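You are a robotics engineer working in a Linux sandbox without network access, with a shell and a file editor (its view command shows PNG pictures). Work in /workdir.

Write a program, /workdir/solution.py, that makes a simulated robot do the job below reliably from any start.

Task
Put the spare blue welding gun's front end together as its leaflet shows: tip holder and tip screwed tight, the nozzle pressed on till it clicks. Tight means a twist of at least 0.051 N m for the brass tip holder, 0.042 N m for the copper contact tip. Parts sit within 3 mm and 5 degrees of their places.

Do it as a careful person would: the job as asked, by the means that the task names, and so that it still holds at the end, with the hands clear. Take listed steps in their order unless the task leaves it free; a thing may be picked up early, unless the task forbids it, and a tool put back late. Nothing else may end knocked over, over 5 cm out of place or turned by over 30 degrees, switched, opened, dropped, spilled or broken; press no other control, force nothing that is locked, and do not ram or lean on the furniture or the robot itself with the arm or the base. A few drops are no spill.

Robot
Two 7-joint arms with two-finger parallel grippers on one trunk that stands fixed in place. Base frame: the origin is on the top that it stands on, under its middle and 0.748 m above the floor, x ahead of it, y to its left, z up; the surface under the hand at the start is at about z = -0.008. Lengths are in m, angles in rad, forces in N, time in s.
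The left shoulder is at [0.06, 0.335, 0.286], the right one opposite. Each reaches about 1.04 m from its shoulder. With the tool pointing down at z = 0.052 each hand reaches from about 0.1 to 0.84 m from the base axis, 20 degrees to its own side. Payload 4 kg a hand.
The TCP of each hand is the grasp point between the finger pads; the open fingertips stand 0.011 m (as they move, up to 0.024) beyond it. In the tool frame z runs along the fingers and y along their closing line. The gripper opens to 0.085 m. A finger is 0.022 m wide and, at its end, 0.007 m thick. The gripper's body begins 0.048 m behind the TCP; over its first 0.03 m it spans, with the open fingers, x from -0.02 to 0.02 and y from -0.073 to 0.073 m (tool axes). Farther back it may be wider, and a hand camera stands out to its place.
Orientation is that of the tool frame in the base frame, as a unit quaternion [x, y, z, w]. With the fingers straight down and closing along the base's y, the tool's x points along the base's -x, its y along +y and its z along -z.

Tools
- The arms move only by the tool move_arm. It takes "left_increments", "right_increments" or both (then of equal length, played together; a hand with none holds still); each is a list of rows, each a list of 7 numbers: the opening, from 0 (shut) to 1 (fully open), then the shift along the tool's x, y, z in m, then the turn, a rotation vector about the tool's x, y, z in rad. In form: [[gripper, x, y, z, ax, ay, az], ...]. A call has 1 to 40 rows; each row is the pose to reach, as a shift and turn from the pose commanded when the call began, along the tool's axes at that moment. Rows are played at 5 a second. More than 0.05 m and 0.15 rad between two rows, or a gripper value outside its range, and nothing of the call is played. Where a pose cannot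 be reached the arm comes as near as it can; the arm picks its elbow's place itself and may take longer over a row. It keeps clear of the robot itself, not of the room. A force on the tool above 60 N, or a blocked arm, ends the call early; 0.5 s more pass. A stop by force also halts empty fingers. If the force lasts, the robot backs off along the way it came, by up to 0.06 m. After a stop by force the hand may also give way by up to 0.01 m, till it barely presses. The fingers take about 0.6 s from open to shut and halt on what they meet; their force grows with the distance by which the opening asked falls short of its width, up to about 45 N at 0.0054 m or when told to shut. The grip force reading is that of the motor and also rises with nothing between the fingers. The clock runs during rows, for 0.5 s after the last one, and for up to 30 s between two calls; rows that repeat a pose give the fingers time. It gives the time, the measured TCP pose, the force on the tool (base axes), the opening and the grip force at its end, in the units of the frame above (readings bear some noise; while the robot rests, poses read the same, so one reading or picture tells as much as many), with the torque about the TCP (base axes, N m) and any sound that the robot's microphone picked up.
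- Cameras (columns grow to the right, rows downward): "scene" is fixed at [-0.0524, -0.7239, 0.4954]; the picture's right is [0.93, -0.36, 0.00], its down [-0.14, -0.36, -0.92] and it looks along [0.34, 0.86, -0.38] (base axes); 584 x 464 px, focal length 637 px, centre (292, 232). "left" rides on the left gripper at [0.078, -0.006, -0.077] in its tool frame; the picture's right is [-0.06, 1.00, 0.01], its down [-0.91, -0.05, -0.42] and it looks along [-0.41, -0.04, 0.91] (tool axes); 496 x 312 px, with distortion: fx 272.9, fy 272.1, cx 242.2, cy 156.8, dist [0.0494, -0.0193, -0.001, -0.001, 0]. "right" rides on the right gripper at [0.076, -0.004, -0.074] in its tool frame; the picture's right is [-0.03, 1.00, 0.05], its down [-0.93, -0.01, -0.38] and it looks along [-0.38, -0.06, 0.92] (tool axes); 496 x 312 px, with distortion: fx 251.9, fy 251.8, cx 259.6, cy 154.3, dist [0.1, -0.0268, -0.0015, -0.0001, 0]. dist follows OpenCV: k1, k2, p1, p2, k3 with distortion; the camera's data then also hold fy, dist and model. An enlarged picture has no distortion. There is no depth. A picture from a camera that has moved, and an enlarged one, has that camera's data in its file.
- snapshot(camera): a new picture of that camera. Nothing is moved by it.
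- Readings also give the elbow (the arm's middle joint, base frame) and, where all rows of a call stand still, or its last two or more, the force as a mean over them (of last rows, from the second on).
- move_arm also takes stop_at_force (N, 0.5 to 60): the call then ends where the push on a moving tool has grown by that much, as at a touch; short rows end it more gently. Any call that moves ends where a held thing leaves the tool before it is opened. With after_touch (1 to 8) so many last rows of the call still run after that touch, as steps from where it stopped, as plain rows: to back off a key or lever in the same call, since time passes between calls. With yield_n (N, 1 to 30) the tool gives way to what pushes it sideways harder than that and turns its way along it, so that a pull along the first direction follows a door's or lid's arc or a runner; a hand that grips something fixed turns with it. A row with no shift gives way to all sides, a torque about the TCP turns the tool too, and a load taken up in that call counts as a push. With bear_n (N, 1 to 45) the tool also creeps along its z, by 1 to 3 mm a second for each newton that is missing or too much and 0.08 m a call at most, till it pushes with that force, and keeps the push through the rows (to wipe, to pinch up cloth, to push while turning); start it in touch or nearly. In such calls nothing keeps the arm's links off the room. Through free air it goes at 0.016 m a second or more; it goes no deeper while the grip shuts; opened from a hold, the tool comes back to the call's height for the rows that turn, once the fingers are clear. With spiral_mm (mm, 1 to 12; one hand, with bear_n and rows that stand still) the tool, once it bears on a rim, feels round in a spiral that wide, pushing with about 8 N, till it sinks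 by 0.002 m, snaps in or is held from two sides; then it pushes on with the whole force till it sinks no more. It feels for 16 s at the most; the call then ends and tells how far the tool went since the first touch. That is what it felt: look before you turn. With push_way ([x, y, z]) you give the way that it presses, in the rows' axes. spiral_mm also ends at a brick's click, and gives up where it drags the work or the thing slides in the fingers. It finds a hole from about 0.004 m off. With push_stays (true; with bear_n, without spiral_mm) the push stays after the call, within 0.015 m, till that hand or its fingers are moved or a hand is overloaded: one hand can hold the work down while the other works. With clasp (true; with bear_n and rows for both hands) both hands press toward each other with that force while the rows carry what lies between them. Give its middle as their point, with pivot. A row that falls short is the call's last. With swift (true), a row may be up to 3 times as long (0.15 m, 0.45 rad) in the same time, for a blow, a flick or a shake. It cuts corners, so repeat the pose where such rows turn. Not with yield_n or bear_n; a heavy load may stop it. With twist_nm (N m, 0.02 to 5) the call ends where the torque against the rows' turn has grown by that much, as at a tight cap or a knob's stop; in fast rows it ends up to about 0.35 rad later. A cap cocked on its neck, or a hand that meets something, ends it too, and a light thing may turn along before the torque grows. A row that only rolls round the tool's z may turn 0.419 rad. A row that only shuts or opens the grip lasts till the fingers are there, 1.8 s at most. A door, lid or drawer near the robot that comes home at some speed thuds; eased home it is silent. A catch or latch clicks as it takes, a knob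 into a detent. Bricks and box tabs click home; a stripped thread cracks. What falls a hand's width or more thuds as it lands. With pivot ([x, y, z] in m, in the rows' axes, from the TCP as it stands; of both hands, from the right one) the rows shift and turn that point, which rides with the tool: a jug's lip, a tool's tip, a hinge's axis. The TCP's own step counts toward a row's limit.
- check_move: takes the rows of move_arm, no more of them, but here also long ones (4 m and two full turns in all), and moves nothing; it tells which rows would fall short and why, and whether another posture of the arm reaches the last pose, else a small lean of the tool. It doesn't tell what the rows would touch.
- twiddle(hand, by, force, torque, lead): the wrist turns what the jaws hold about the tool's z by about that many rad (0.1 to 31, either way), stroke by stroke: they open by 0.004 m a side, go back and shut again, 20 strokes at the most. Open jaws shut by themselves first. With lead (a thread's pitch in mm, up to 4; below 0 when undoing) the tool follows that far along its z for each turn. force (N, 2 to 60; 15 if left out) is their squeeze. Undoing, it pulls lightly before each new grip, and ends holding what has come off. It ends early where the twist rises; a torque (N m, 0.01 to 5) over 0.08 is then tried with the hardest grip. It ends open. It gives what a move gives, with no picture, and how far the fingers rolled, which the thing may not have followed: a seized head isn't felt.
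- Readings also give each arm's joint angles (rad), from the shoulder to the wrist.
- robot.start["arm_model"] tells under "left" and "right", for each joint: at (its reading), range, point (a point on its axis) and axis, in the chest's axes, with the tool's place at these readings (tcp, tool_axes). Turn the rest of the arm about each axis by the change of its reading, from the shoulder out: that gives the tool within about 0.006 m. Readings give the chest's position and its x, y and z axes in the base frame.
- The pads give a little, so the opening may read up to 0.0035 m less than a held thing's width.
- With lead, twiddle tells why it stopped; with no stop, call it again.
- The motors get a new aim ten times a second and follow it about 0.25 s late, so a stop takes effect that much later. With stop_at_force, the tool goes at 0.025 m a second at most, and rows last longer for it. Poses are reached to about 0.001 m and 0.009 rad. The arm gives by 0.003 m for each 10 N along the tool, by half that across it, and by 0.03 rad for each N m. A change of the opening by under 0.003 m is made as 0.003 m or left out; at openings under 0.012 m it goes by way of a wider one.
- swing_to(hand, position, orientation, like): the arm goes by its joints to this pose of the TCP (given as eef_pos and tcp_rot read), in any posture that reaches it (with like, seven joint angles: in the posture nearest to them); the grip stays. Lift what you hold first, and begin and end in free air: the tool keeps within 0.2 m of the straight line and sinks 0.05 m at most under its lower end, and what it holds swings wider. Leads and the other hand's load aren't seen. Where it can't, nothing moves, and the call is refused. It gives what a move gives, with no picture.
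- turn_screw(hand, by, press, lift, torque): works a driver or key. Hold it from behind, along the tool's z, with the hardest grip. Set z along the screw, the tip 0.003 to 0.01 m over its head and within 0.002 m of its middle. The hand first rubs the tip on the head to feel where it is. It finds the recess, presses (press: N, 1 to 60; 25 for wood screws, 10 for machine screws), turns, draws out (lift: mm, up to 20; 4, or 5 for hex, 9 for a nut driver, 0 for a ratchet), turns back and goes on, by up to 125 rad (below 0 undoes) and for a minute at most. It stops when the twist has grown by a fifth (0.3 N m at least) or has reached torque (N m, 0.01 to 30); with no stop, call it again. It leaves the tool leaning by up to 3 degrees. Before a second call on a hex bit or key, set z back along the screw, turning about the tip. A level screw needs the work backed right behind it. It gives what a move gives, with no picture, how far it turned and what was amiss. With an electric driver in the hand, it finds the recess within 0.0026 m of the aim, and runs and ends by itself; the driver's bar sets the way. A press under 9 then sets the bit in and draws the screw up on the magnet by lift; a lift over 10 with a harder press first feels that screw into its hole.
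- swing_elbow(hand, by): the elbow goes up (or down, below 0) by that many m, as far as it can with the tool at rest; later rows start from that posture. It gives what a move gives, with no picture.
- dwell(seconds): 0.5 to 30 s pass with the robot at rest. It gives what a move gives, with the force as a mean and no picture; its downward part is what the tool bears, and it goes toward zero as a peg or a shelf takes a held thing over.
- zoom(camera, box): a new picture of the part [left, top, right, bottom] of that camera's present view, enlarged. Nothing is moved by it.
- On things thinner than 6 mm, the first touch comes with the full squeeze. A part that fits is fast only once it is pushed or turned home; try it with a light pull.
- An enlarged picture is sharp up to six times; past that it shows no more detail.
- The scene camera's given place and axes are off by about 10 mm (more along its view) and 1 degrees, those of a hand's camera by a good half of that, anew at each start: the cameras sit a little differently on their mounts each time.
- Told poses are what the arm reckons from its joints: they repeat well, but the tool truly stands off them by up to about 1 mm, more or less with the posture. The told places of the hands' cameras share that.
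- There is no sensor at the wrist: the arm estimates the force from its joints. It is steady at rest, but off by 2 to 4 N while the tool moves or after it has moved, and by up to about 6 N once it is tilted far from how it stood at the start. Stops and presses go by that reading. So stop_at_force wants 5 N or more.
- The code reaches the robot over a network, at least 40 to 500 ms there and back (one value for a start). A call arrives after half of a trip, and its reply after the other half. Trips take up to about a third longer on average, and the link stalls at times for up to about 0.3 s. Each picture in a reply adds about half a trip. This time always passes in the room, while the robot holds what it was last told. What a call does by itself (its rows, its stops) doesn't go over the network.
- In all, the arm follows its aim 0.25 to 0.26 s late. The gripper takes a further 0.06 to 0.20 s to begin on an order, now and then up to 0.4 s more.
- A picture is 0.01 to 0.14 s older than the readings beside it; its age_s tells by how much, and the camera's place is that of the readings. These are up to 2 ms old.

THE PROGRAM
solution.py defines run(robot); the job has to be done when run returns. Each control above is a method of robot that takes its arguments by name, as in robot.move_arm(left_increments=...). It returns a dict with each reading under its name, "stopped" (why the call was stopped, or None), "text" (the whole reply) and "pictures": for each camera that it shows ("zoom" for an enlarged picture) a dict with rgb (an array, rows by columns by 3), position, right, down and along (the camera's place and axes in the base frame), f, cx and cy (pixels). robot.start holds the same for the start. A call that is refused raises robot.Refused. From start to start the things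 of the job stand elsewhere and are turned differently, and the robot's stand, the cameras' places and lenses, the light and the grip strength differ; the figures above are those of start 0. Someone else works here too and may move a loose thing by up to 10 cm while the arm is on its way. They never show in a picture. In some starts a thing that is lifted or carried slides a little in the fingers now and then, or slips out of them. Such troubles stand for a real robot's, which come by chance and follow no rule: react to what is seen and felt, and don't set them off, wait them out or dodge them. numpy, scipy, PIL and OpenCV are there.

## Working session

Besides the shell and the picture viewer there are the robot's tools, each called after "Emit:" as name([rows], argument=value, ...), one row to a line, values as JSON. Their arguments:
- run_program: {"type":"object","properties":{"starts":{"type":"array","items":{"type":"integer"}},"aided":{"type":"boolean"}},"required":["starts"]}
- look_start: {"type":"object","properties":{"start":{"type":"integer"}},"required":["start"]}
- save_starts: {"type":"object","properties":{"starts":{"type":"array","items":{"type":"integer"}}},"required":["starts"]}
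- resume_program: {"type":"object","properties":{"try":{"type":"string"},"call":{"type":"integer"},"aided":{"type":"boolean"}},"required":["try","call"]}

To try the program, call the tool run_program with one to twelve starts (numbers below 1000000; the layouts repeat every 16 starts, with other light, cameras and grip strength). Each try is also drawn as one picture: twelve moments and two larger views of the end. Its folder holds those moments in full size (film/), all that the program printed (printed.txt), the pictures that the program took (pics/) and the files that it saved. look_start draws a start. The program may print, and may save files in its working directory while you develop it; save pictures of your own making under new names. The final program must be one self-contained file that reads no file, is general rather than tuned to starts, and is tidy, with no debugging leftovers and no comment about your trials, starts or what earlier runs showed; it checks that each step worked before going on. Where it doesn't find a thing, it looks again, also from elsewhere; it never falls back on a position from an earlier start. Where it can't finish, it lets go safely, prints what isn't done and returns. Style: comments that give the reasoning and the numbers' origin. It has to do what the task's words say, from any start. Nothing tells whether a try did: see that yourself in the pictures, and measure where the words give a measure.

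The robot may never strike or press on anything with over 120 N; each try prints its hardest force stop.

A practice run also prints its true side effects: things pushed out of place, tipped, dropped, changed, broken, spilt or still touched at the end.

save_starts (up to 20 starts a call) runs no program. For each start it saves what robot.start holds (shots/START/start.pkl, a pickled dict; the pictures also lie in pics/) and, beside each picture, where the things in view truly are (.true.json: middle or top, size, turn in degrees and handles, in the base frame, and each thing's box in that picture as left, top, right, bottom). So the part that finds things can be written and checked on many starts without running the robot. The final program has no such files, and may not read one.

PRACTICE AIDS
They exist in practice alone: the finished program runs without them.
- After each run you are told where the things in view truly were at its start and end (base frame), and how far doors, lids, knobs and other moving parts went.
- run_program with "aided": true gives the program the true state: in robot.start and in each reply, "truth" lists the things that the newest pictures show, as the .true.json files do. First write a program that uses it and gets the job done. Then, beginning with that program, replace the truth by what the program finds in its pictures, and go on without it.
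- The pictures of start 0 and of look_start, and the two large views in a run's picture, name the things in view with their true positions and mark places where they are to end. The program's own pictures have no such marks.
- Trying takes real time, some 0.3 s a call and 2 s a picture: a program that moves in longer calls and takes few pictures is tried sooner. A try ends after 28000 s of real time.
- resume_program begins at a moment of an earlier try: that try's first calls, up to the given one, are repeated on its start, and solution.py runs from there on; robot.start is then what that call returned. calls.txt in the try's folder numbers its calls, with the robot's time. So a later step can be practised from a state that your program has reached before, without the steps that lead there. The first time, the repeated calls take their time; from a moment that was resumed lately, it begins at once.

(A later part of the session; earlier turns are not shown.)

```bash
cd /workdir && cat src/p1_base.py src/p2_kit.py
```

```text
"""Assemble the front end of the spare welding gun."""
import re
from dataclasses import dataclass, replace
from functools import cached_property
from itertools import product

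import cv2
import numpy as np
from scipy import ndimage
from scipy.spatial import cKDTree
from scipy.spatial.transform import Rotation

MM = 1e-3
UP = np.array([0.0, 0.0, 1.0])


class Trouble(Exception):
    """A step did not work out; the text says what was seen or felt."""


class Dropped(Trouble):
    def __init__(self, place):
        super().__init__('it slipped out of the fingers')
        self.place = place


# ---------------------------------------------------------------- geometry

def unit(v):
    return v / np.maximum(np.linalg.norm(v, axis=-1, keepdims=True), 1e-12)


def turn(vector):
    return Rotation.from_rotvec(vector).as_matrix()


def turn_vector(matrix):
    return Rotation.from_matrix(matrix).as_rotvec()


def heading(angle):
    """Level unit vector(s) at this azimuth."""
    angle = np.asarray(angle, float)
    return np.stack([np.cos(angle), np.sin(angle), 0 * angle], -1)


def azimuth_of(v):
    return np.arctan2(v[1], v[0])


def angle_between(a, b):
    return np.arccos(np.clip(unit(a) @ unit(b), -1, 1))


def frame_round(axis):
    """Some right-handed frame whose z is the axis."""
    x = unit(np.cross([0, 1.0, 0] if abs(axis[2]) > 0.9 else UP, axis))
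    return np.c_[x, np.cross(axis, x), axis]


def tool_frame(azimuth, lean=0.0):
    """Fingers down, the camera's side toward azimuth; lean > 0 lifts that side."""
    return turn(UP * azimuth) @ turn([0, -lean, 0]) @ np.diag([1.0, -1.0, -1.0])


def grid(*ranges):
    """All combinations of the given values, one per row."""
    return np.stack(np.meshgrid(*ranges, indexing='ij'), -1).reshape(-1, len(ranges)).astype(float)


def span(reach, step):
    """Values from -reach to reach that include zero."""
    count = int(round(reach / step))
    return np.arange(-count, count + 1) * step


def sample(image, uv):
    """Bilinear look-up at any array of pixel places; zero outside the image."""
    flat = np.nan_to_num(np.asarray(uv, np.float32).reshape(-1, 2), nan=-9.0)
    rows = np.vstack([flat, np.zeros((-len(flat) % 1024 or 1024, 2), np.float32)])
    values = cv2.remap(image, rows.reshape(-1, 1024, 2), None, cv2.INTER_LINEAR)
    return values.reshape(-1, *image.shape[2:])[:len(flat)].reshape(*np.shape(uv)[:-1], *image.shape[2:])


@dataclass(frozen=True)
class Pose:
    """Where a turned part is: the middle of its lower end, and its axis from there."""
    foot: np.ndarray
    axis: np.ndarray

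    def at(self, height):
        return self.foot + self.axis * height

    def seen_from(self, position, rotation):
        return Pose((self.foot - position) @ rotation, self.axis @ rotation)

    def carried_by(self, position, rotation):
        return Pose(position + rotation @ self.foot, rotation @ self.axis)


class Solid:
    """A turned body, given by (radius, height) corners of its outside and of its bore."""

    def __init__(self, outer, bore=(), scale=MM):
        self.outer = np.array(outer, float) * scale
        self.bore = np.array(bore, float).reshape(-1, 2) * scale
        self.radius = self.outer[:, 0].max()
        self.height = self.outer[-1, 1]

    def scaled(self, factor):
        return Solid(self.outer, self.bore, factor)

    def radius_at(self, height):
        return np.interp(height, self.outer[:, 1], self.outer[:, 0], left=0, right=0)

    def _hides(self, points, eye):
        steps = np.r_[np.arange(0.3, 4, 0.3), np.arange(4, 60, 1.5)] * MM
        ray = points[:, None] + steps[None, :, None] * unit(eye - points)[:, None]
        r, z, skin = np.hypot(ray[..., 0], ray[..., 1]), ray[..., 2], 0.03 * MM
        inside = (r < self.radius_at(z) - skin) & (z > self.outer[0, 1] + skin) & (z < self.height - skin)
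        if len(self.bore):
            inside &= r > np.interp(z, self.bore[:, 1], self.bore[:, 0], left=0, right=0) + skin
        return inside.any(1)

    def outline(self, eye, step=0.6 * MM):
        """Points and tangents of the rims and flanks that an eye sees, all in the body's frame."""
        points, tangents = [], []
        for r, z in np.vstack([self.outer, self.bore]):
            out = heading(np.linspace(0, 2 * np.pi, int(2 * np.pi * r / step) + 1, endpoint=False))
            points.append(out * r + UP * z)
            tangents.append(np.cross(UP, out))
        for (r0, z0), (r1, z1) in zip(self.outer, self.outer[1:]):
            slope = (r1 - r0) / max(z1 - z0, 1e-9)
            graze = (r0 + slope * (eye[2] - z0)) / max(np.hypot(*eye[:2]), 1e-9)
            if z1 - z0 > 1.6 * MM and abs(graze) < 1:
                rise = np.arange(step / 2, z1 - z0, step)[:, None]
                for out in heading(azimuth_of(eye) + np.array([-1, 1]) * np.arccos(graze)):
                    points.append(out * (r0 + slope * rise) + UP * (z0 + rise))
                    tangents.append(np.tile(out * slope + UP, (len(rise), 1)))
        points, tangents = np.vstack(points), np.vstack(tangents)
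        shown = ~self._hides(points, eye)
        return points[shown], tangents[shown]

    def placed_outline(self, pose, eye):
        frame = frame_round(pose.axis)
        points, tangents = self.outline((eye - pose.foot) @ frame)
        return pose.foot + points @ frame.T, tangents @ frame.T

    @cached_property
    def templates(self):
        """64 outline points and tangents for eyes over +x, every 5 degrees from the axis."""
        table = []
        for angle in np.radians(np.arange(2.5, 180, 5)):
            eye = UP * self.height / 2 + 0.3 * np.array([np.sin(angle), 0, np.cos(angle)])
            points, tangents = self.outline(eye)
            picked = np.linspace(0, len(points) - 1, 64).astype(int)
            table.append((points[picked], tangents[picked]))
        return np.array(table, np.float32)


# ---------------------------------------------------------------- pictures

class View:
    """An undistorted picture with its camera's pose."""

    def __init__(self, picture, position, rotation, grey):
        self.rgb, self.grey = picture['rgb'], grey
        self.f, self.centre = picture['f'], np.array([picture['cx'], picture['cy']]) - 0.5
        self.size = np.array(self.rgb.shape[1::-1])
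        self.position, self.rotation = position, rotation
        self._fields = {}

    @cached_property
    def tints(self):
        """Lightness, redness and yellowness: logarithms, against the grey of the finger pads."""
        logs = np.log(cv2.GaussianBlur(self.rgb.astype(np.float32), (0, 0), 1.0) / self.grey + 0.08)
        return (logs @ np.array([[1 / 3, 1 / 3, 1 / 3], [1, -1, 0], [0, 1, -1]]).T).astype(np.float32)

    @cached_property
    def slopes(self):
        """Gradients of brightness and two colour differences, in units of the picture's grain."""
        mix = np.array([[1 / 3, 1 / 3, 1 / 3], [1, -1, 0], [0.5, 0.5, -1]], np.float32)
        image = cv2.GaussianBlur(self.rgb.astype(np.float32) @ mix.T, (0, 0), 1.0)
        gx, gy = cv2.Sobel(image, -1, 1, 0) / 8, cv2.Sobel(image, -1, 0, 1) / 8
        fine = gx - cv2.GaussianBlur(gx, (0, 0), 3.0)
        grain = np.maximum(1.48 * np.median(np.abs(fine), axis=(0, 1)), [0.35, 0.2, 0.2]).astype(np.float32)
        return gx / grain, gy / grain

    def edge_field(self, blur):
        """Edge direction as a doubled angle; its length nears 1 on any edge well over the grain."""
        blur = max(0.5, round(2 * blur) / 2)
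        if blur not in self._fields:
            gx, gy = self.slopes
            xx, yy, xy = (cv2.GaussianBlur((a * b).sum(2), (0, 0), 0.6) for a, b in ((gx, gx), (gy, gy), (gx, gy)))
            # Dividing by the strongest edge nearby keeps the ridge of a glaring edge as thin as any other.
            level = cv2.dilate(xx + yy, np.ones((5, 5), np.uint8)) + 30
            field = cv2.GaussianBlur(np.dstack([xx - yy, 2 * xy]) / level[..., None], (0, 0), blur)
            self._fields[blur] = field * np.float32(np.hypot(1.1, blur) / 1.1)
        return self._fields[blur]

    def project(self, points):
        seen = (points - self.position) @ self.rotation
        return self.centre + self.f * seen[..., :2] / np.maximum(seen[..., 2:], 1e-3)

    def shows(self, points, margin=0.0):
        uv = self.project(points)
        return ((uv > margin) & (uv < self.size - 1 - margin)).all(-1)

    def rays(self, uv):
        uv = np.asarray(uv, float)
        return np.concatenate([(uv - self.centre) / self.f, np.ones_like(uv[..., :1])], -1) @ self.rotation.T

    def on_level(self, uv, z):
        """Where the rays of these pixels meet the level plane at z."""
        rays = self.rays(uv)
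        return self.position + rays * ((z - self.position[2]) / np.minimum(rays[..., 2], -1e-3))[..., None]

    def pixels_per_metre(self, point):
        return self.f / max((point - self.position) @ self.rotation[:, 2], 0.02)

    def normals(self, points, tangents):
        along = unit(self.project(points + 1e-4 * tangents) - self.project(points))
        return np.stack([-along[..., 1], along[..., 0]], -1)

    def agreement(self, uv, normals, blur):
        """For each pixel place: about 1 on an edge with that normal, 0 on none, -1 on one across it."""
        field = sample(self.edge_field(blur), uv)
        nx, ny = normals[..., 0], normals[..., 1]
        return np.clip(field[..., 0] * (nx * nx - ny * ny) + field[..., 1] * 2 * nx * ny, -1, 1)

    def nearest_edges(self, uv, normals, reach):
        """Distance along each normal to the likeliest edge within about reach pixels, and its weight."""
        steps = np.arange(-np.ceil(reach) - 1, np.ceil(reach) + 1.1, 0.5)
        places = uv[:, None] + steps[None, :, None] * normals[:, None]
        gx, gy = (sample(slope, places) for slope in self.slopes)
        nx, ny = normals[:, None, :1], normals[:, None, 1:]
        across = np.linalg.norm(gx * nx + gy * ny, axis=2)
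        along = np.linalg.norm(gy * nx - gx * ny, axis=2)
        middle = across[:, 2:-2]
        peak = (middle >= across[:, 1:-3]) & (middle > across[:, 3:-1])
        peak &= (middle > 4) & (middle > 1.5 * along[:, 2:-2])
        merit = peak * np.sqrt(middle) * np.exp(-(steps[2:-2] / reach) ** 2)
        row, best = np.arange(len(uv)), merit.argmax(1) + 2
        before, top, after = (across[row, best + k] for k in (-2, 0, 2))
        offset = steps[best] + np.clip(0.5 * (after - before) / np.maximum(2 * top - before - after, 1e-6), -0.5, 0.5)
        return offset, peak.any(1) * np.minimum(top / 15, 1)


def outline_scores(solid, view, feet, axes, slack):
    """How well the picture's edges follow the solid at many poses at once (0 to 1); slack is in m."""
    axes = np.broadcast_to(axes, feet.shape)
    toward = unit(view.position - feet - axes * solid.height / 2)
    side = unit(np.cross(axes, toward))
    frames = (np.stack([np.cross(side, axes), side, axes], 1) @ view.rotation).astype(np.float32)
    origins = ((feet - view.position) @ view.rotation).astype(np.float32)
    bins = np.minimum(np.degrees(np.arccos(np.clip((toward * axes).sum(1), -1, 1))) // 5, 35).astype(int)
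    blur = slack * view.pixels_per_metre(feet.mean(0))
    scores = []
    for k in range(0, len(feet), 2000):
        batch = slice(k, k + 2000)
        points = solid.templates[bins[batch], 0] @ frames[batch] + origins[batch, None]
        tangents = solid.templates[bins[batch], 1] @ frames[batch]
        flat = points[..., :2] / np.maximum(points[..., 2:], 1e-3)
        along = unit(tangents[..., :2] - flat * tangents[..., 2:])
        normals = np.stack([-along[..., 1], along[..., 0]], -1)
        scores.append(view.agreement(view.centre + view.f * flat, normals, blur).mean(1))
    return np.concatenate(scores)


def fit_edges(outline_of, views, spread, reaches):
    """Robust least squares of a model's outline on the pictures' edges.

    outline_of(x, view) gives the outline's points and tangents for parameters x, and a function that
    moves these points by a small change of x. x starts at zero and is held there as loosely as spread
    says. reaches (m) are the search widths of the rounds. Gives x and the share of the outline that
    lies on edges.
    """
    spread = np.array(spread, float)
    x = np.zeros(len(spread))
    for reach in reaches:
        stiffness, pull, supports = np.eye(len(x)), -x / spread, []
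        for view in views:
            points, tangents, moved = outline_of(x, view)
            uv, normals = view.project(points), view.normals(points, tangents)
            pixels = max(reach * view.pixels_per_metre(points.mean(0)), 1.5)
            offset, weight = view.nearest_edges(uv, normals, pixels)
            shown = max(view.shows(points, 2).sum(), len(points) / 2)
            supports.append(np.sum((weight > 0) & (np.abs(offset) < 0.6 * pixels)) / shown)
            # Neighbouring points err alike, so ten of them count as one measurement good to a pixel.
            weight = 0.1 * weight / (1 + (3 * offset / pixels) ** 2) * 10 / pixels
            rates = np.array([((view.project(moved(step)) - uv) * normals).sum(1) * 1e3
                              for step in np.diag(spread) * 1e-3])
            stiffness += (rates * weight) @ rates.T
            pull += (rates * weight) @ offset
        x = x + np.linalg.solve(stiffness, pull) * spread
    return x, float(np.mean(supports))


FINE = np.array([1.0, 0.7, 0.5, 0.35, 0.25, 0.2, 0.2]) * MM


def fit_solid(solid, views, pose, shift=(3 * MM,) * 3, tilt=(1e-6, 1e-6), size=1e-6, reaches=FINE):
    """Refine a pose on the edges. Gives the pose, the size factor and the share of outline found.

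    shift, tilt and size say how free each is; a lying part's first tilt is that about a level axis.
    """
    sideways = frame_round(pose.axis)[:, :2]

    def pose_of(x):
        axis = turn(sideways @ x[3:5]) @ pose.axis
        return Pose(pose.at(solid.height / 2) + x[:3] - axis * solid.height / 2 * (1 + x[5]), axis)

    def outline_of(x, view):
        points, tangents = solid.scaled(1 + x[5]).placed_outline(pose_of(x), view.position)
        arms = points - pose.at(solid.height / 2) - x[:3]
        return points, tangents, lambda d: points + d[:3] + np.cross(sideways @ d[3:5], arms) + d[5] * arms

    x, support = fit_edges(outline_of, views, [*shift, *tilt, size], reaches)
    return pose_of(x), 1 + x[5], support


# ---------------------------------------------------------------- the kit
# Profiles are in mm, measured in enlarged pictures. The whole kit comes a few percent larger or
# smaller; that one factor is measured on the gun's neck. Heights on the gun count from its flange.

NECK = Solid([(12.52, -4), (12.52, 0), (5.96, 0), (5.96, 39.1), (4.7, 40.6), (3.96, 40.6), (3.96, 47.7), (3, 49.4)])
FLANGE_HEIGHT = 114.3 * MM
BOARD_SIDE, BOARD_HEIGHT, PLATE_HEIGHT = 150 * MM, 14 * MM, 5 * MM


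def ring(outer, bore, height):
    return Solid([(outer - 0.4, 0), (outer, 0.4), (outer, height - 0.4), (outer - 0.4, height)],
                 [(bore + 0.8, 0), (bore, 0.8), (bore, height - 0.8), (bore + 0.8, height)])


@dataclass(frozen=True)
class Part:
    name: str
    solid: Solid
    seat: float            # height of its foot on the gun when it is home
    proud: float           # how much higher it rests before it is screwed or pressed
    flank: tuple           # the straight stretch of its side that the pads may hold
    keep: float            # the pads stay this far from its foot, clear of collars and of the gun
    reversible: bool = False
    sunk: float = 0.0      # how deep it stands in the board
    pitch: float = 0.0     # of its thread, mm
    torque: float = 0.0    # to tighten it with, N m

    def scaled(self, factor):
        mm = factor * MM
        return replace(self, solid=self.solid.scaled(factor), seat=self.seat * mm, proud=self.proud * mm,
                       flank=tuple(h * mm for h in self.flank), keep=self.keep * mm, sunk=self.sunk * mm)


# In the leaflet's order. The torques are twice the least that counts as tight, as the arm only
# estimates them; the holder gets the higher one, so that tightening the tip doesn't move it.
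KIT = (
    Part('heat shield', ring(13.5, 6.4, 14), 0, 0, (0.5, 13.5), -12, reversible=True),
    Part('insulator', ring(9.5, 6.4, 12), 14, 0, (0.5, 11.5), -12, reversible=True),
    Part('spring', Solid([(8.9, 0), (8.9, 13.5)], [(6.8, 0), (6.8, 13.5)]), 26, 0, (0.5, 13), -9, reversible=True),
    Part('tip holder', Solid([(9.5, 0), (9.5, 3.5), (9, 4), (6.4, 4), (6.4, 27), (5.45, 28)],
                             [(5, 0), (4.2, 0.8), (4.2, 9), (3.3, 10), (3.3, 27.3), (3.95, 28)]),
         40.5, 5.2, (5, 26.5), 6.5, pitch=1.25, torque=0.11),
    Part('diffuser', ring(9.5, 6.8, 20), 44.5, 0, (0.5, 19.5), -9, reversible=True),
    Part('contact tip', Solid([(2.2, 0), (3, 0.8), (3, 7), (5, 7), (5, 25.7), (2.8, 31)]),
         61.4, 3.7, (8, 25.5), 7, sunk=7, pitch=1.0, torque=0.085),
    Part('nozzle', Solid([(12.5, 0), (12.5, 58.5), (9.25, 81)], [(10, 0), (10, 58), (7.25, 81)]),
         14, 14.6, (22, 58), 18),
)


def stacked(base, part, height):
    """The outside of base with a part slipped over it, its foot at that height."""
    low, high = height + part.sunk, height + part.solid.height
    own = part.solid.outer[part.solid.outer[:, 1] >= part.sunk - 1e-6] + [0, height]
    corners = [base.outer[base.outer[:, 1] < low - 0.05 * MM], [[base.radius_at(low - 0.05 * MM), low]], own]
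    if base.height > high + 0.5 * MM:
        corners += [[[base.radius_at(high + 0.05 * MM), high]], base.outer[base.outer[:, 1] > high + 0.05 * MM]]
        bore = base.bore
    else:
        bore = part.solid.bore[-2:] + [0, height]
    corners = np.vstack(corners)
    return Solid(corners[corners[:, 0] > 0], bore, 1.0)
```

```bash
cd /workdir && cat src/p3_hand.py src/p4_bench.py
```

```text
# ---------------------------------------------------------------- the hands
FULL_OPENING = 85 * MM


def fingertip(width):
    """How far the fingertips stand beyond the TCP: they swing on 57 mm links, 24 mm out at the most."""
    return 24.2 * MM - 57.2 * MM + np.sqrt((57.2 * MM) ** 2 - (width / 2 - 5.75 * MM) ** 2)


def pad_outline(width):
    """The pads' straight edges that face the hand's camera, in the tool frame.

    The corners (mm from the inner face and from the fingertip) were measured in enlarged pictures:
    the grey flank's four sides, then the rubber's end and its far side.
    """
    flank = [(11.7, 1.53, -38.1), (11.44, 1.58, -3.8), (11.44, 6.64, -3.8), (11.7, 6.59, -38.1)]
    edges = [(flank[k - 1], flank[k], 24 if k % 2 else 12) for k in range(4)]
    edges += [((11.42, 0.02, -0.56), (-10.44, 0.02, -0.72), 16), ((-10.42, 0.02, -4), (-10.16, -0.03, -38.2), 24)]
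    points = np.vstack([a + np.linspace(0.12, 0.88, n)[:, None] * np.subtract(b, a) for a, b, n in edges])
    points = points * MM + [0, width / 2, fingertip(width)]
    tangents = np.vstack([np.tile(unit(np.subtract(b, a)), (n, 1)) for a, b, n in edges])
    return np.vstack([points, points * [1, -1, 1]]), np.vstack([tangents, tangents * [1, -1, 1]])


def told_camera(picture):
    left, _, right = np.linalg.svd(np.c_[picture['right'], picture['down'], picture['along']])
    return np.array(picture['position']), left @ right


class Link:
    """The robot and its latest readings."""

    def __init__(self, robot):
        self.robot, self.readings = robot, robot.start

    def call(self, control, **arguments):
        try:
            self.readings = getattr(self.robot, control)(**arguments)
        except self.robot.Refused as refusal:
            raise Trouble(f'{control} was refused: {refusal}') from None
        return self.readings


class Hand:
    """One arm with its gripper and camera."""

    def __init__(self, link, name):
        self.link, self.name = link, name
        start = link.robot.start
        model, chest = start['arm_model'][name], np.array(start['chest axes'])
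        self.rest, self.limits = np.array(model['at']), np.array(model['range'])
        self.joint_points = start['chest position'] + np.array(model['point']) @ chest
        self.joint_axes = unit(np.array(model['axis']) @ chest)
        self.rest_pose = (start['chest position'] + np.array(model['tcp']) @ chest,
                          (np.array(model['tool_axes']) @ chest).T)
        self.shoulder = self.joint_points[1]
        self.opening, self.aim, self.load, self.grey = self.width, self.pose, None, np.ones(3)
        self.lens = start['pictures'].get(name) or link.robot.snapshot(camera=name)['pictures'][name]
        position, rotation = self.pose
        eye, axes = told_camera(self.lens)
        self.told_mount = self.mount = ((eye - position) @ rotation, rotation.T @ axes)

    def reading(self, key):
        return np.array(self.link.readings[f'{self.name}_{key}'], float)

    @property
    def pose(self):
        return self.reading('eef_pos'), Rotation.from_quat(self.reading('tcp_rot')).as_matrix()

    @property
    def width(self):
        return float(self.reading('width'))

    # -- kinematics

    def forward(self, joints):
        """The TCP's pose at these joint angles, and each joint's point and axis."""
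        rotation, shift, points, axes = np.eye(3), np.zeros(3), [], []
        turns = turn(self.joint_axes * (joints - self.rest)[:, None])
        for point, axis, joint_turn in zip(self.joint_points, self.joint_axes, turns):
            points.append(rotation @ point + shift)
            axes.append(rotation @ axis)
            shift = shift + rotation @ (point - joint_turn @ point)
            rotation = rotation @ joint_turn
        return rotation @ self.rest_pose[0] + shift, rotation @ self.rest_pose[1], np.array(points), np.array(axes)

    def posture(self, position, rotation, margin=0.08):
        """Joint angles for a pose with the elbow straight up, or None where a joint nears its limit.

        Always taking this posture keeps the elbow off the bench, and makes the arm's own error,
        which changes with the posture, the same when it looks at a place and when it works there.
        """
        wrist = position - 0.31 * rotation[:, 2] - self.shoulder
        joints = np.array([azimuth_of(wrist) * self.joint_axes[0, 2], 0.4, 0, 1.7, 0, 1.0, 0])
        _, now, _, axes = self.forward(joints)
        joints[6] = np.arctan2(np.cross(now[:, 0], rotation[:, 0]) @ axes[6], now[:, 0] @ rotation[:, 0])
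        for _ in range(30):
            place, now, points, axes = self.forward(joints)
            error = np.r_[position - place, 0.3 * turn_vector(rotation @ now.T)]
            if np.abs(error).max() < 0.2 * MM:
                joints = (joints + np.pi) % (2 * np.pi) - np.pi
                inside = (joints > self.limits[:, 0] + margin) & (joints < self.limits[:, 1] - margin)
                return joints if inside.all() else None
            rates = np.r_[np.cross(axes, place - points).T, 0.3 * axes.T]
            rates[:, 2] = 0
            step = rates.T @ np.linalg.solve(rates @ rates.T + 1e-4 * np.eye(6), error)
            joints = joints + step / max(1, 2 * np.abs(step).max())
        return None

    def boxes(self, width):
        """The hand's bulk in the tool frame, one box a row: x and y limits, front z, and the room wished.

        From the fingertips back: pads, their backing, inner links, knuckles, outer links, palm, the
        box opposite the camera, the camera, the gripper's base and the wrist (mm, from pictures).
        Every box runs back to the wrist joint, so it also covers the way in along the fingers.
        """
        half, (x, y, z) = width / 2 / MM, self.mount[0] / MM
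        even = [(11, half + 7, 24.2, 3), (11, half + 13, 18, 4), (20, half + 22, -6, 8), (14, half + 32, -14, 10),
                (20, half + 42, -27, 12), (21, 73, -42, 12), (40, 40, -96, 15)]
        odd = [(-54, 0, -35, 35, -78, 15), (0, x + 24, y - 20, y + 20, z + 3, 15), (-50, 80, -50, 50, -130, 20)]
        return np.array([(-a, a, -b, b, front, wish) for a, b, front, wish in even] + odd) * MM

    # -- motion

    def rows_to(self, position, rotation, step, hold):
        here, axes = self.aim
        change = np.r_[(position - here) @ axes, turn_vector(axes.T @ rotation)]
        count = max(1, np.linalg.norm(change[:3]) / step, np.linalg.norm(change[3:]) / 0.13)
        count = min(int(np.ceil(count)), 40 - hold)
        grip = float(np.clip(self.opening / FULL_OPENING, 0, 1))
        return [[grip, *(change * min(k / count, 1)).tolist()] for k in range(1, count + hold + 1)]

    def move(self, position=None, rotation=None, opening=None, step=25 * MM, hold=1, **options):
        """Go in a straight line. Rows count from the commanded pose, so that is what is kept track of."""
        position = self.aim[0] if position is None else np.array(position, float)
        rotation = self.aim[1] if rotation is None else rotation
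        if opening is not None:
            self.opening = opening
        rows = self.rows_to(position, rotation, step, hold)
        reply = self.link.call('move_arm', **{f'{self.name}_increments': rows}, **options)
        strayed = np.linalg.norm(self.pose[0] - position) > 5 * MM
        self.aim = self.pose if reply['stopped'] or strayed or 'bear_n' in options else (position, rotation)
        self.check_load()
        return reply

    def swing(self, position, rotation):
        joints = self.posture(position, rotation, margin=0.0)
        reply = self.link.call('swing_to', hand=self.name, position=[float(v) for v in position], like=joints.tolist(),
                               orientation=Rotation.from_matrix(rotation).as_quat().tolist())
        self.aim = self.pose if reply['stopped'] else (np.array(position, float), rotation)
        self.check_load()
        return reply

    def check_load(self):
        if self.load and self.width < self.opening + 1.2 * MM:
            self.load = None
            raise Dropped(self.pose[0])

    # -- camera

    def camera_at(self, position, rotation):
        return position + rotation @ self.mount[0], rotation @ self.mount[1]

    def stand_off(self, target, rotation, distance, row=-0.2):
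        """The TCP position from which the camera sees target, a little off its axis, away from the fingers."""
        eye, axes = self.camera_at(np.zeros(3), rotation)
        return target - eye - distance * axes @ unit(np.array([0, row, 1.0]))

    def look(self, target, reach):
        """A picture that shows at least reach (m) all round target, as far as the lens allows."""
        eye, axes = self.camera_at(*self.pose)
        seen, size = (target - eye) @ axes, np.array(self.lens['rgb'].shape[1::-1], float)
        half = size / 2 * np.clip(2 * reach * self.lens['f'] / seen[2] / size[1], 1 / 6, 1)
        middle = np.array([self.lens['cx'], self.lens['cy']]) + self.lens['f'] * seen[:2] / seen[2]
        middle = np.clip(middle, half, size - half)
        box = [*(middle - half).tolist(), *(middle + half).tolist()]
        picture = self.link.robot.zoom(camera=self.name, box=box)['pictures']['zoom']
        eye, axes = told_camera(picture)
        rotation = axes @ self.told_mount[1].T
        return View(picture, *self.camera_at(eye - rotation @ self.told_mount[0], rotation), self.grey)

    def calibrate(self):
        """Find the camera's true seat, and its colour cast, from its view of the grey finger pads.

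        The told seat is off by a centimetre or two, but the parts have under a millimetre of play.
        Tells whether the pads' outline was found.
        """
        views = {}
        for width, reach in ((20 * MM, 30 * MM), (50 * MM, 34 * MM), (FULL_OPENING, 50 * MM)):
            self.move(opening=width, hold=5)
            views[self.look(self.pose[0] + self.pose[1] @ [0.005, 0, 0.005], reach)] = self.width
        mount, support = fit_mount(views, self.told_mount)
        if support > 0.7:
            view, width = next(iter(views.items()))
            self.mount = view.position, view.rotation = mount
            flanks = grid([11 * MM], np.array([-1, 1]) * (width / 2 + 4 * MM), np.arange(-8, 18) * MM)
            self.grey = np.median(sample(view.rgb.astype(np.float32), view.project(flanks[view.shows(flanks)])), 0)
        return support > 0.7


def fit_mount(views, told):
    """The camera's pose in the tool frame that lays the pads' outline on these views (view: opening)."""
    eye, axes = told
    for shifts, blur in ((grid(span(30, 1.5), span(24, 1), span(48, 2)), 2.5),
                         (grid(span(5, 0.5), span(1, 0.25), span(10, 0.5)), 1.0)):
        eyes, total = eye + shifts * MM, 0
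        for view, width in views.items():
            view.position, view.rotation = eye, axes
            points, tangents = (a[::4] for a in pad_outline(width))
            uv = view.project(points + (eye - eyes)[:, None])
            total = total + view.agreement(uv, view.normals(points, tangents), blur).mean(1)
        eye = eyes[total.argmax()]
    for view in views:
        view.position = eye

    def outline_of(x, view):
        points, tangents = (a @ turn(x[3:]).T for a in pad_outline(views[view]))
        return points + x[:3], tangents, lambda d: points + x[:3] + d[:3] + np.cross(d[3:], points)

    x, support = fit_edges(outline_of, views, [5 * MM] * 3 + [0.03] * 3, FINE)
    return ((eye - x[:3]) @ turn(x[3:]), turn(x[3:]).T @ axes), support


# ---------------------------------------------------------------- the bench

def balls(points, radius):
    """Obstacles are kept as rows of x, y, z and a radius."""
    return np.c_[points, np.broadcast_to(radius, len(points))]


def rod(start, end, radius):
    count = int(np.linalg.norm(np.subtract(end, start)) / (0.4 * radius)) + 2
    return balls(np.linspace(start, end, count), radius)


def skin(solid, pose):
    """Points all over a turned body, 3 mm apart or less."""
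    heights = np.arange(solid.outer[0, 1], solid.height, 3 * MM)
    rims = np.vstack([solid.outer, np.c_[solid.radius_at(heights), heights]])
    points = rims[:, None, :1] * heading(np.arange(24) * np.pi / 12) + rims[:, None, 1:] * UP
    return pose.foot + points.reshape(-1, 3) @ frame_round(pose.axis).T


@dataclass(frozen=True)
class Slab:
    """A flat block on the bench: the middle of its top, its turn and its half sides."""
    top: np.ndarray
    azimuth: float
    half: np.ndarray

    def outside(self, points):
        """How far points lie beyond its sides, seen from above; below zero over it."""
        return (np.abs((points - self.top) @ turn(UP * self.azimuth))[..., :2] - self.half).max(-1)

    def rim(self, count=100):
        corners = np.array([(1, 1, 0), (-1, 1, 0), (-1, -1, 0), (1, -1, 0), (1, 1, 0)]) * [*self.half, 0]
        corners = self.top + corners @ turn(UP * self.azimuth).T
        points = np.linspace(corners[:-1], corners[1:], count, endpoint=False)
        return points.reshape(-1, 3), np.tile(unit(np.diff(corners, axis=0)), (count, 1))

    def surface(self):
        inner = grid(span(self.half[0] - 5 * MM, 9 * MM), span(self.half[1] - 5 * MM, 9 * MM), [0])
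        return np.vstack([self.rim()[0], self.top + inner @ turn(UP * self.azimuth).T])


class Bench:
    """What has been seen: the gun, the board, the loose parts and whatever else stands about."""

    def __init__(self, neck, scale, handle):
        self.neck, self.scale = neck, scale
        self.level = neck.foot[2] - FLANGE_HEIGHT * scale
        self.stack = NECK.scaled(scale)
        self.loose = [part.scaled(scale) for part in KIT]
        self.places, self.board = {}, None
        self.clutter, self.seen = np.zeros((0, 3)), np.zeros((0, 3))
        self.backward = unit((handle - neck.foot) * [1, 1, 0])

        def at(back, down):
            return neck.foot + (self.backward * back - UP * down) * scale * MM

        # Swan neck, handle and clamp (mm back from the flange and down), and the plate that they stand on.
        self.gun = np.vstack([rod(at(0, 8), at(2, 17), 8 * MM), rod(at(2, 17), at(12, 29), 8 * MM),
                              rod(at(12, 29), at(50, 48), 8 * MM), rod(at(60, 53), at(142, 92), 22 * MM)])
        self.plate = Slab(at(67, 0) + UP * (PLATE_HEIGHT - FLANGE_HEIGHT) * scale, azimuth_of(self.backward),
                          np.array([88, 35]) * scale * MM)

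    def floor_under(self, points, margin=0.0):
        """The height of whatever is there to stand on, with the slabs taken wider by margin."""
        floor = np.full(np.shape(points)[:-1], self.level)
        for slab in filter(None, (self.plate, self.board)):
            floor = np.where(slab.outside(points) < margin, slab.top[2], floor)
        return floor

    def strays(self):
        """The clutter's points that none of the known things accounts for."""
        points = self.clutter[self.clutter[:, 2] > self.floor_under(self.clutter, 4 * MM) + 4.5 * MM]
        known = [skin(self.stack, self.neck)] + [skin(part.solid, pose) for part, pose in self.places.items()]
        points = points[cKDTree(np.vstack(known) * [1, 1, 0.5]).query(points * [1, 1, 0.5])[0] > 6 * MM]
        gaps = np.linalg.norm(points[:, None] - self.gun[:, :3], axis=2) - self.gun[:, 3]
        return points[gaps.min(1, initial=1) > 6 * MM]

    def unseen(self):
        """Posts as tall as a leaflet, where the bench ahead of the robot hasn't been looked at."""
        posts = grid(np.arange(0.2, 0.85, 0.06), span(0.9, 0.06), [0])
        if not len(self.seen):
            return np.zeros((0, 4))
        gap = cKDTree(self.seen * [1, 1, 0]).query(posts)[0]
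        posts = posts[(gap > 0.06) & (gap < 0.2)]
        return balls(np.vstack([posts + UP * (self.level + z) for z in (0.04, 0.11, 0.18, 0.25)]), 0.04)

    def obstacles(self, without=None):
        """Everything in the way but one part; the stack on the neck is left out with without=NECK."""
        things = [skin(part.solid, pose) for part, pose in self.places.items() if part is not without]
        things += [slab.surface() for slab in filter(None, (self.plate, self.board))]
        if without is not NECK:
            things.append(skin(self.stack, self.neck))
        # The cameras see less of the bench's width the higher up, so tall things count as wider.
        strays = self.strays()
        radius = 1 * MM + 0.12 * np.maximum(strays[:, 2] - self.level - 0.05, 0)
        return np.vstack([balls(np.vstack(things), 0.3 * MM), self.gun, balls(strays, radius), self.unseen()])


class Space:
    """Tells how much room a hand has among obstacles."""
    HAND_LENGTH = 0.37

    def __init__(self, obstacles, level):
        self.points, self.radii, self.level = obstacles[:, :3].astype(np.float32), obstacles[:, 3], level

    def room(self, boxes, position, rotation, margin=0.0):
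        """The tightest gap of any box less the margin, as a share of the room wished for that box."""
        x, y, z = rotation.T.astype(np.float32) @ (self.points - position.astype(np.float32)).T
        reach = self.radii + margin + 20 * MM
        near = (z < boxes[:, 4].max() + reach) & (np.abs(y) < 0.085 + reach) & (np.abs(x - 0.02) < 0.085 + reach)
        near &= z > -self.HAND_LENGTH - reach
        x, y, z = x[near], y[near], z[near]
        x0, x1, y0, y1, front, wish = boxes.T[..., None]
        beyond = np.maximum([np.maximum(x0 - x, x - x1), np.maximum(y0 - y, y - y1), z - front], 0)
        gaps = (np.sqrt((beyond ** 2).sum(0)) - self.radii[near]).min(1, initial=1, keepdims=True)
        a, b, c = rotation[2]
        lowest = np.minimum(a * x0, a * x1) + np.minimum(b * y0, b * y1) + np.minimum(c * front, -c * self.HAND_LENGTH)
        return float(((np.minimum(gaps, position[2] + lowest - self.level) - margin) / wish).min())

    def clears_forearm(self, hand, joints):
        elbow, _, wrist = hand.forward(joints)[2][3:6]
        tall = self.points[:, 2] + self.radii > min(elbow[2], wrist[2]) - 0.07
        offsets, along = self.points[tall] - wrist, elbow - wrist
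        offsets = offsets - np.clip(offsets @ along / (along @ along), 0, 1)[:, None] * along
        return bool((np.linalg.norm(offsets, axis=1) - self.radii[tall] > 0.06).all())


class Arms:
    """Both hands. One works at a time, while the other waits out at its side."""
    HIGH = 0.36    # TCP height that clears the leaflets, the tallest things here (under 0.29 m)

    def __init__(self, robot):
        link = Link(robot)
        self.hands = [Hand(link, 'left'), Hand(link, 'right')]
        self.bench, self.at_work = None, list(self.hands)

    def other(self, hand):
        return self.hands[hand is self.hands[0]]

    @staticmethod
    def waiting_pose(hand):
        side = np.sign(hand.shoulder[1])
        return hand.shoulder * [1, 1, 0] + 0.38 * heading(side * 1.1) + UP * 0.42, tool_frame(side * 1.1)

    def space(self, without=None):
        """The bench with the robot's own fixed parts: the arms' bases, and the post and its clamp between them."""
        fixed = [rod(hand.shoulder * [1, 1, 0], hand.shoulder, 0.06) for hand in self.hands]
        fixed += [rod([0.035, 0, 0], [0.035, 0, 0.07], 0.055), rod([0, 0, 0.1], [-0.1, 0, 0.7], 0.03)]
        return Space(np.vstack([self.bench.obstacles(without), *fixed]), self.bench.level)

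    def withdraw(self, hand):
        self.travel(hand, *self.waiting_pose(hand), alone=False)
        self.at_work = [other for other in self.at_work if other is not hand]

    def travel(self, hand, position, rotation, alone=True):
        """Up, across and down to a pose, no higher than the things in between call for."""
        if alone:
            if self.other(hand) in self.at_work:
                self.withdraw(self.other(hand))
            self.at_work = [hand]
        up, over = self.route(hand, position, rotation)
        if np.linalg.norm(up - hand.aim[0]) > 2 * MM:
            hand.move(up, hold=0)
        hand.swing(over, rotation)
        if np.linalg.norm(hand.pose[0] - over) > 10 * MM:
            raise Trouble('the arm was stopped on its way')
        if np.linalg.norm(position - over) > 0.1 * MM:
            hand.move(position)
        if np.linalg.norm(hand.pose[0] - position) > 5 * MM:
            raise Trouble('the arm fell short of its goal')

    def route(self, hand, position, rotation):
        ends = (hand.aim, (position, rotation))
        if hand.posture(position, rotation, 0.0) is None:
            raise Trouble('the place is out of reach')
        if self.bench is None:
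            return ends[0][0], position
        space, boxes = self.space(), hand.boxes(max(hand.opening, hand.width))
        if hand.load:
            held = skin(hand.load[0].solid, hand.load[1])
            low, high = held.min(0), held.max(0)
            boxes = np.vstack([boxes, [low[0], high[0], low[1], high[1], high[2], 5 * MM]])
        options = []
        for height in np.arange(min(ends[0][0][2], position[2]), 0.45, 0.03):
            (up, first, leaving), (over, last, arriving) = (self.way_up(hand, space, boxes, *end, height) for end in ends)
            if first is None or last is None:
                continue
            across = 1.0
            for joints in np.linspace(first, last, int(np.abs(last - first).max() / 0.06) + 2):
                place, axes = hand.forward(joints)[:2]
                # Room to spare for a part that slides in the fingers, and more in mid swing.
                spare = 10 * MM + 0.12 * min(np.linalg.norm(place - up), np.linalg.norm(place - over), 0.2)
                across = min(across, space.room(boxes, place, axes, spare))
            options.append((min(across, 0) + min(leaving, 0) + min(arriving, 0), height, up, over))
            if across > 0:
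                break
        if not options:
            raise Trouble('the arm finds no way there')
        return max(options, key=lambda option: option[:2])[2:]

    @staticmethod
    def way_up(hand, space, boxes, position, rotation, height):
        """The roomier way from a pose to that height, straight up or back along the fingers."""
        rise, best = max(height - position[2], 0), (position, None, -np.inf)
        for top in (position - rotation[:, 2] * rise / max(-rotation[2, 2], 0.6), position + UP * rise):
            top[2] = position[2] + rise
            joints = hand.posture(top, rotation, 0.0)
            if joints is not None:
                room = min(space.room(boxes, place, rotation) for place in np.linspace(top, position, int(rise / 0.02) + 1))
                if min(room, 1) >= best[2]:
                    best = top, joints, min(room, 1)
        return best
```

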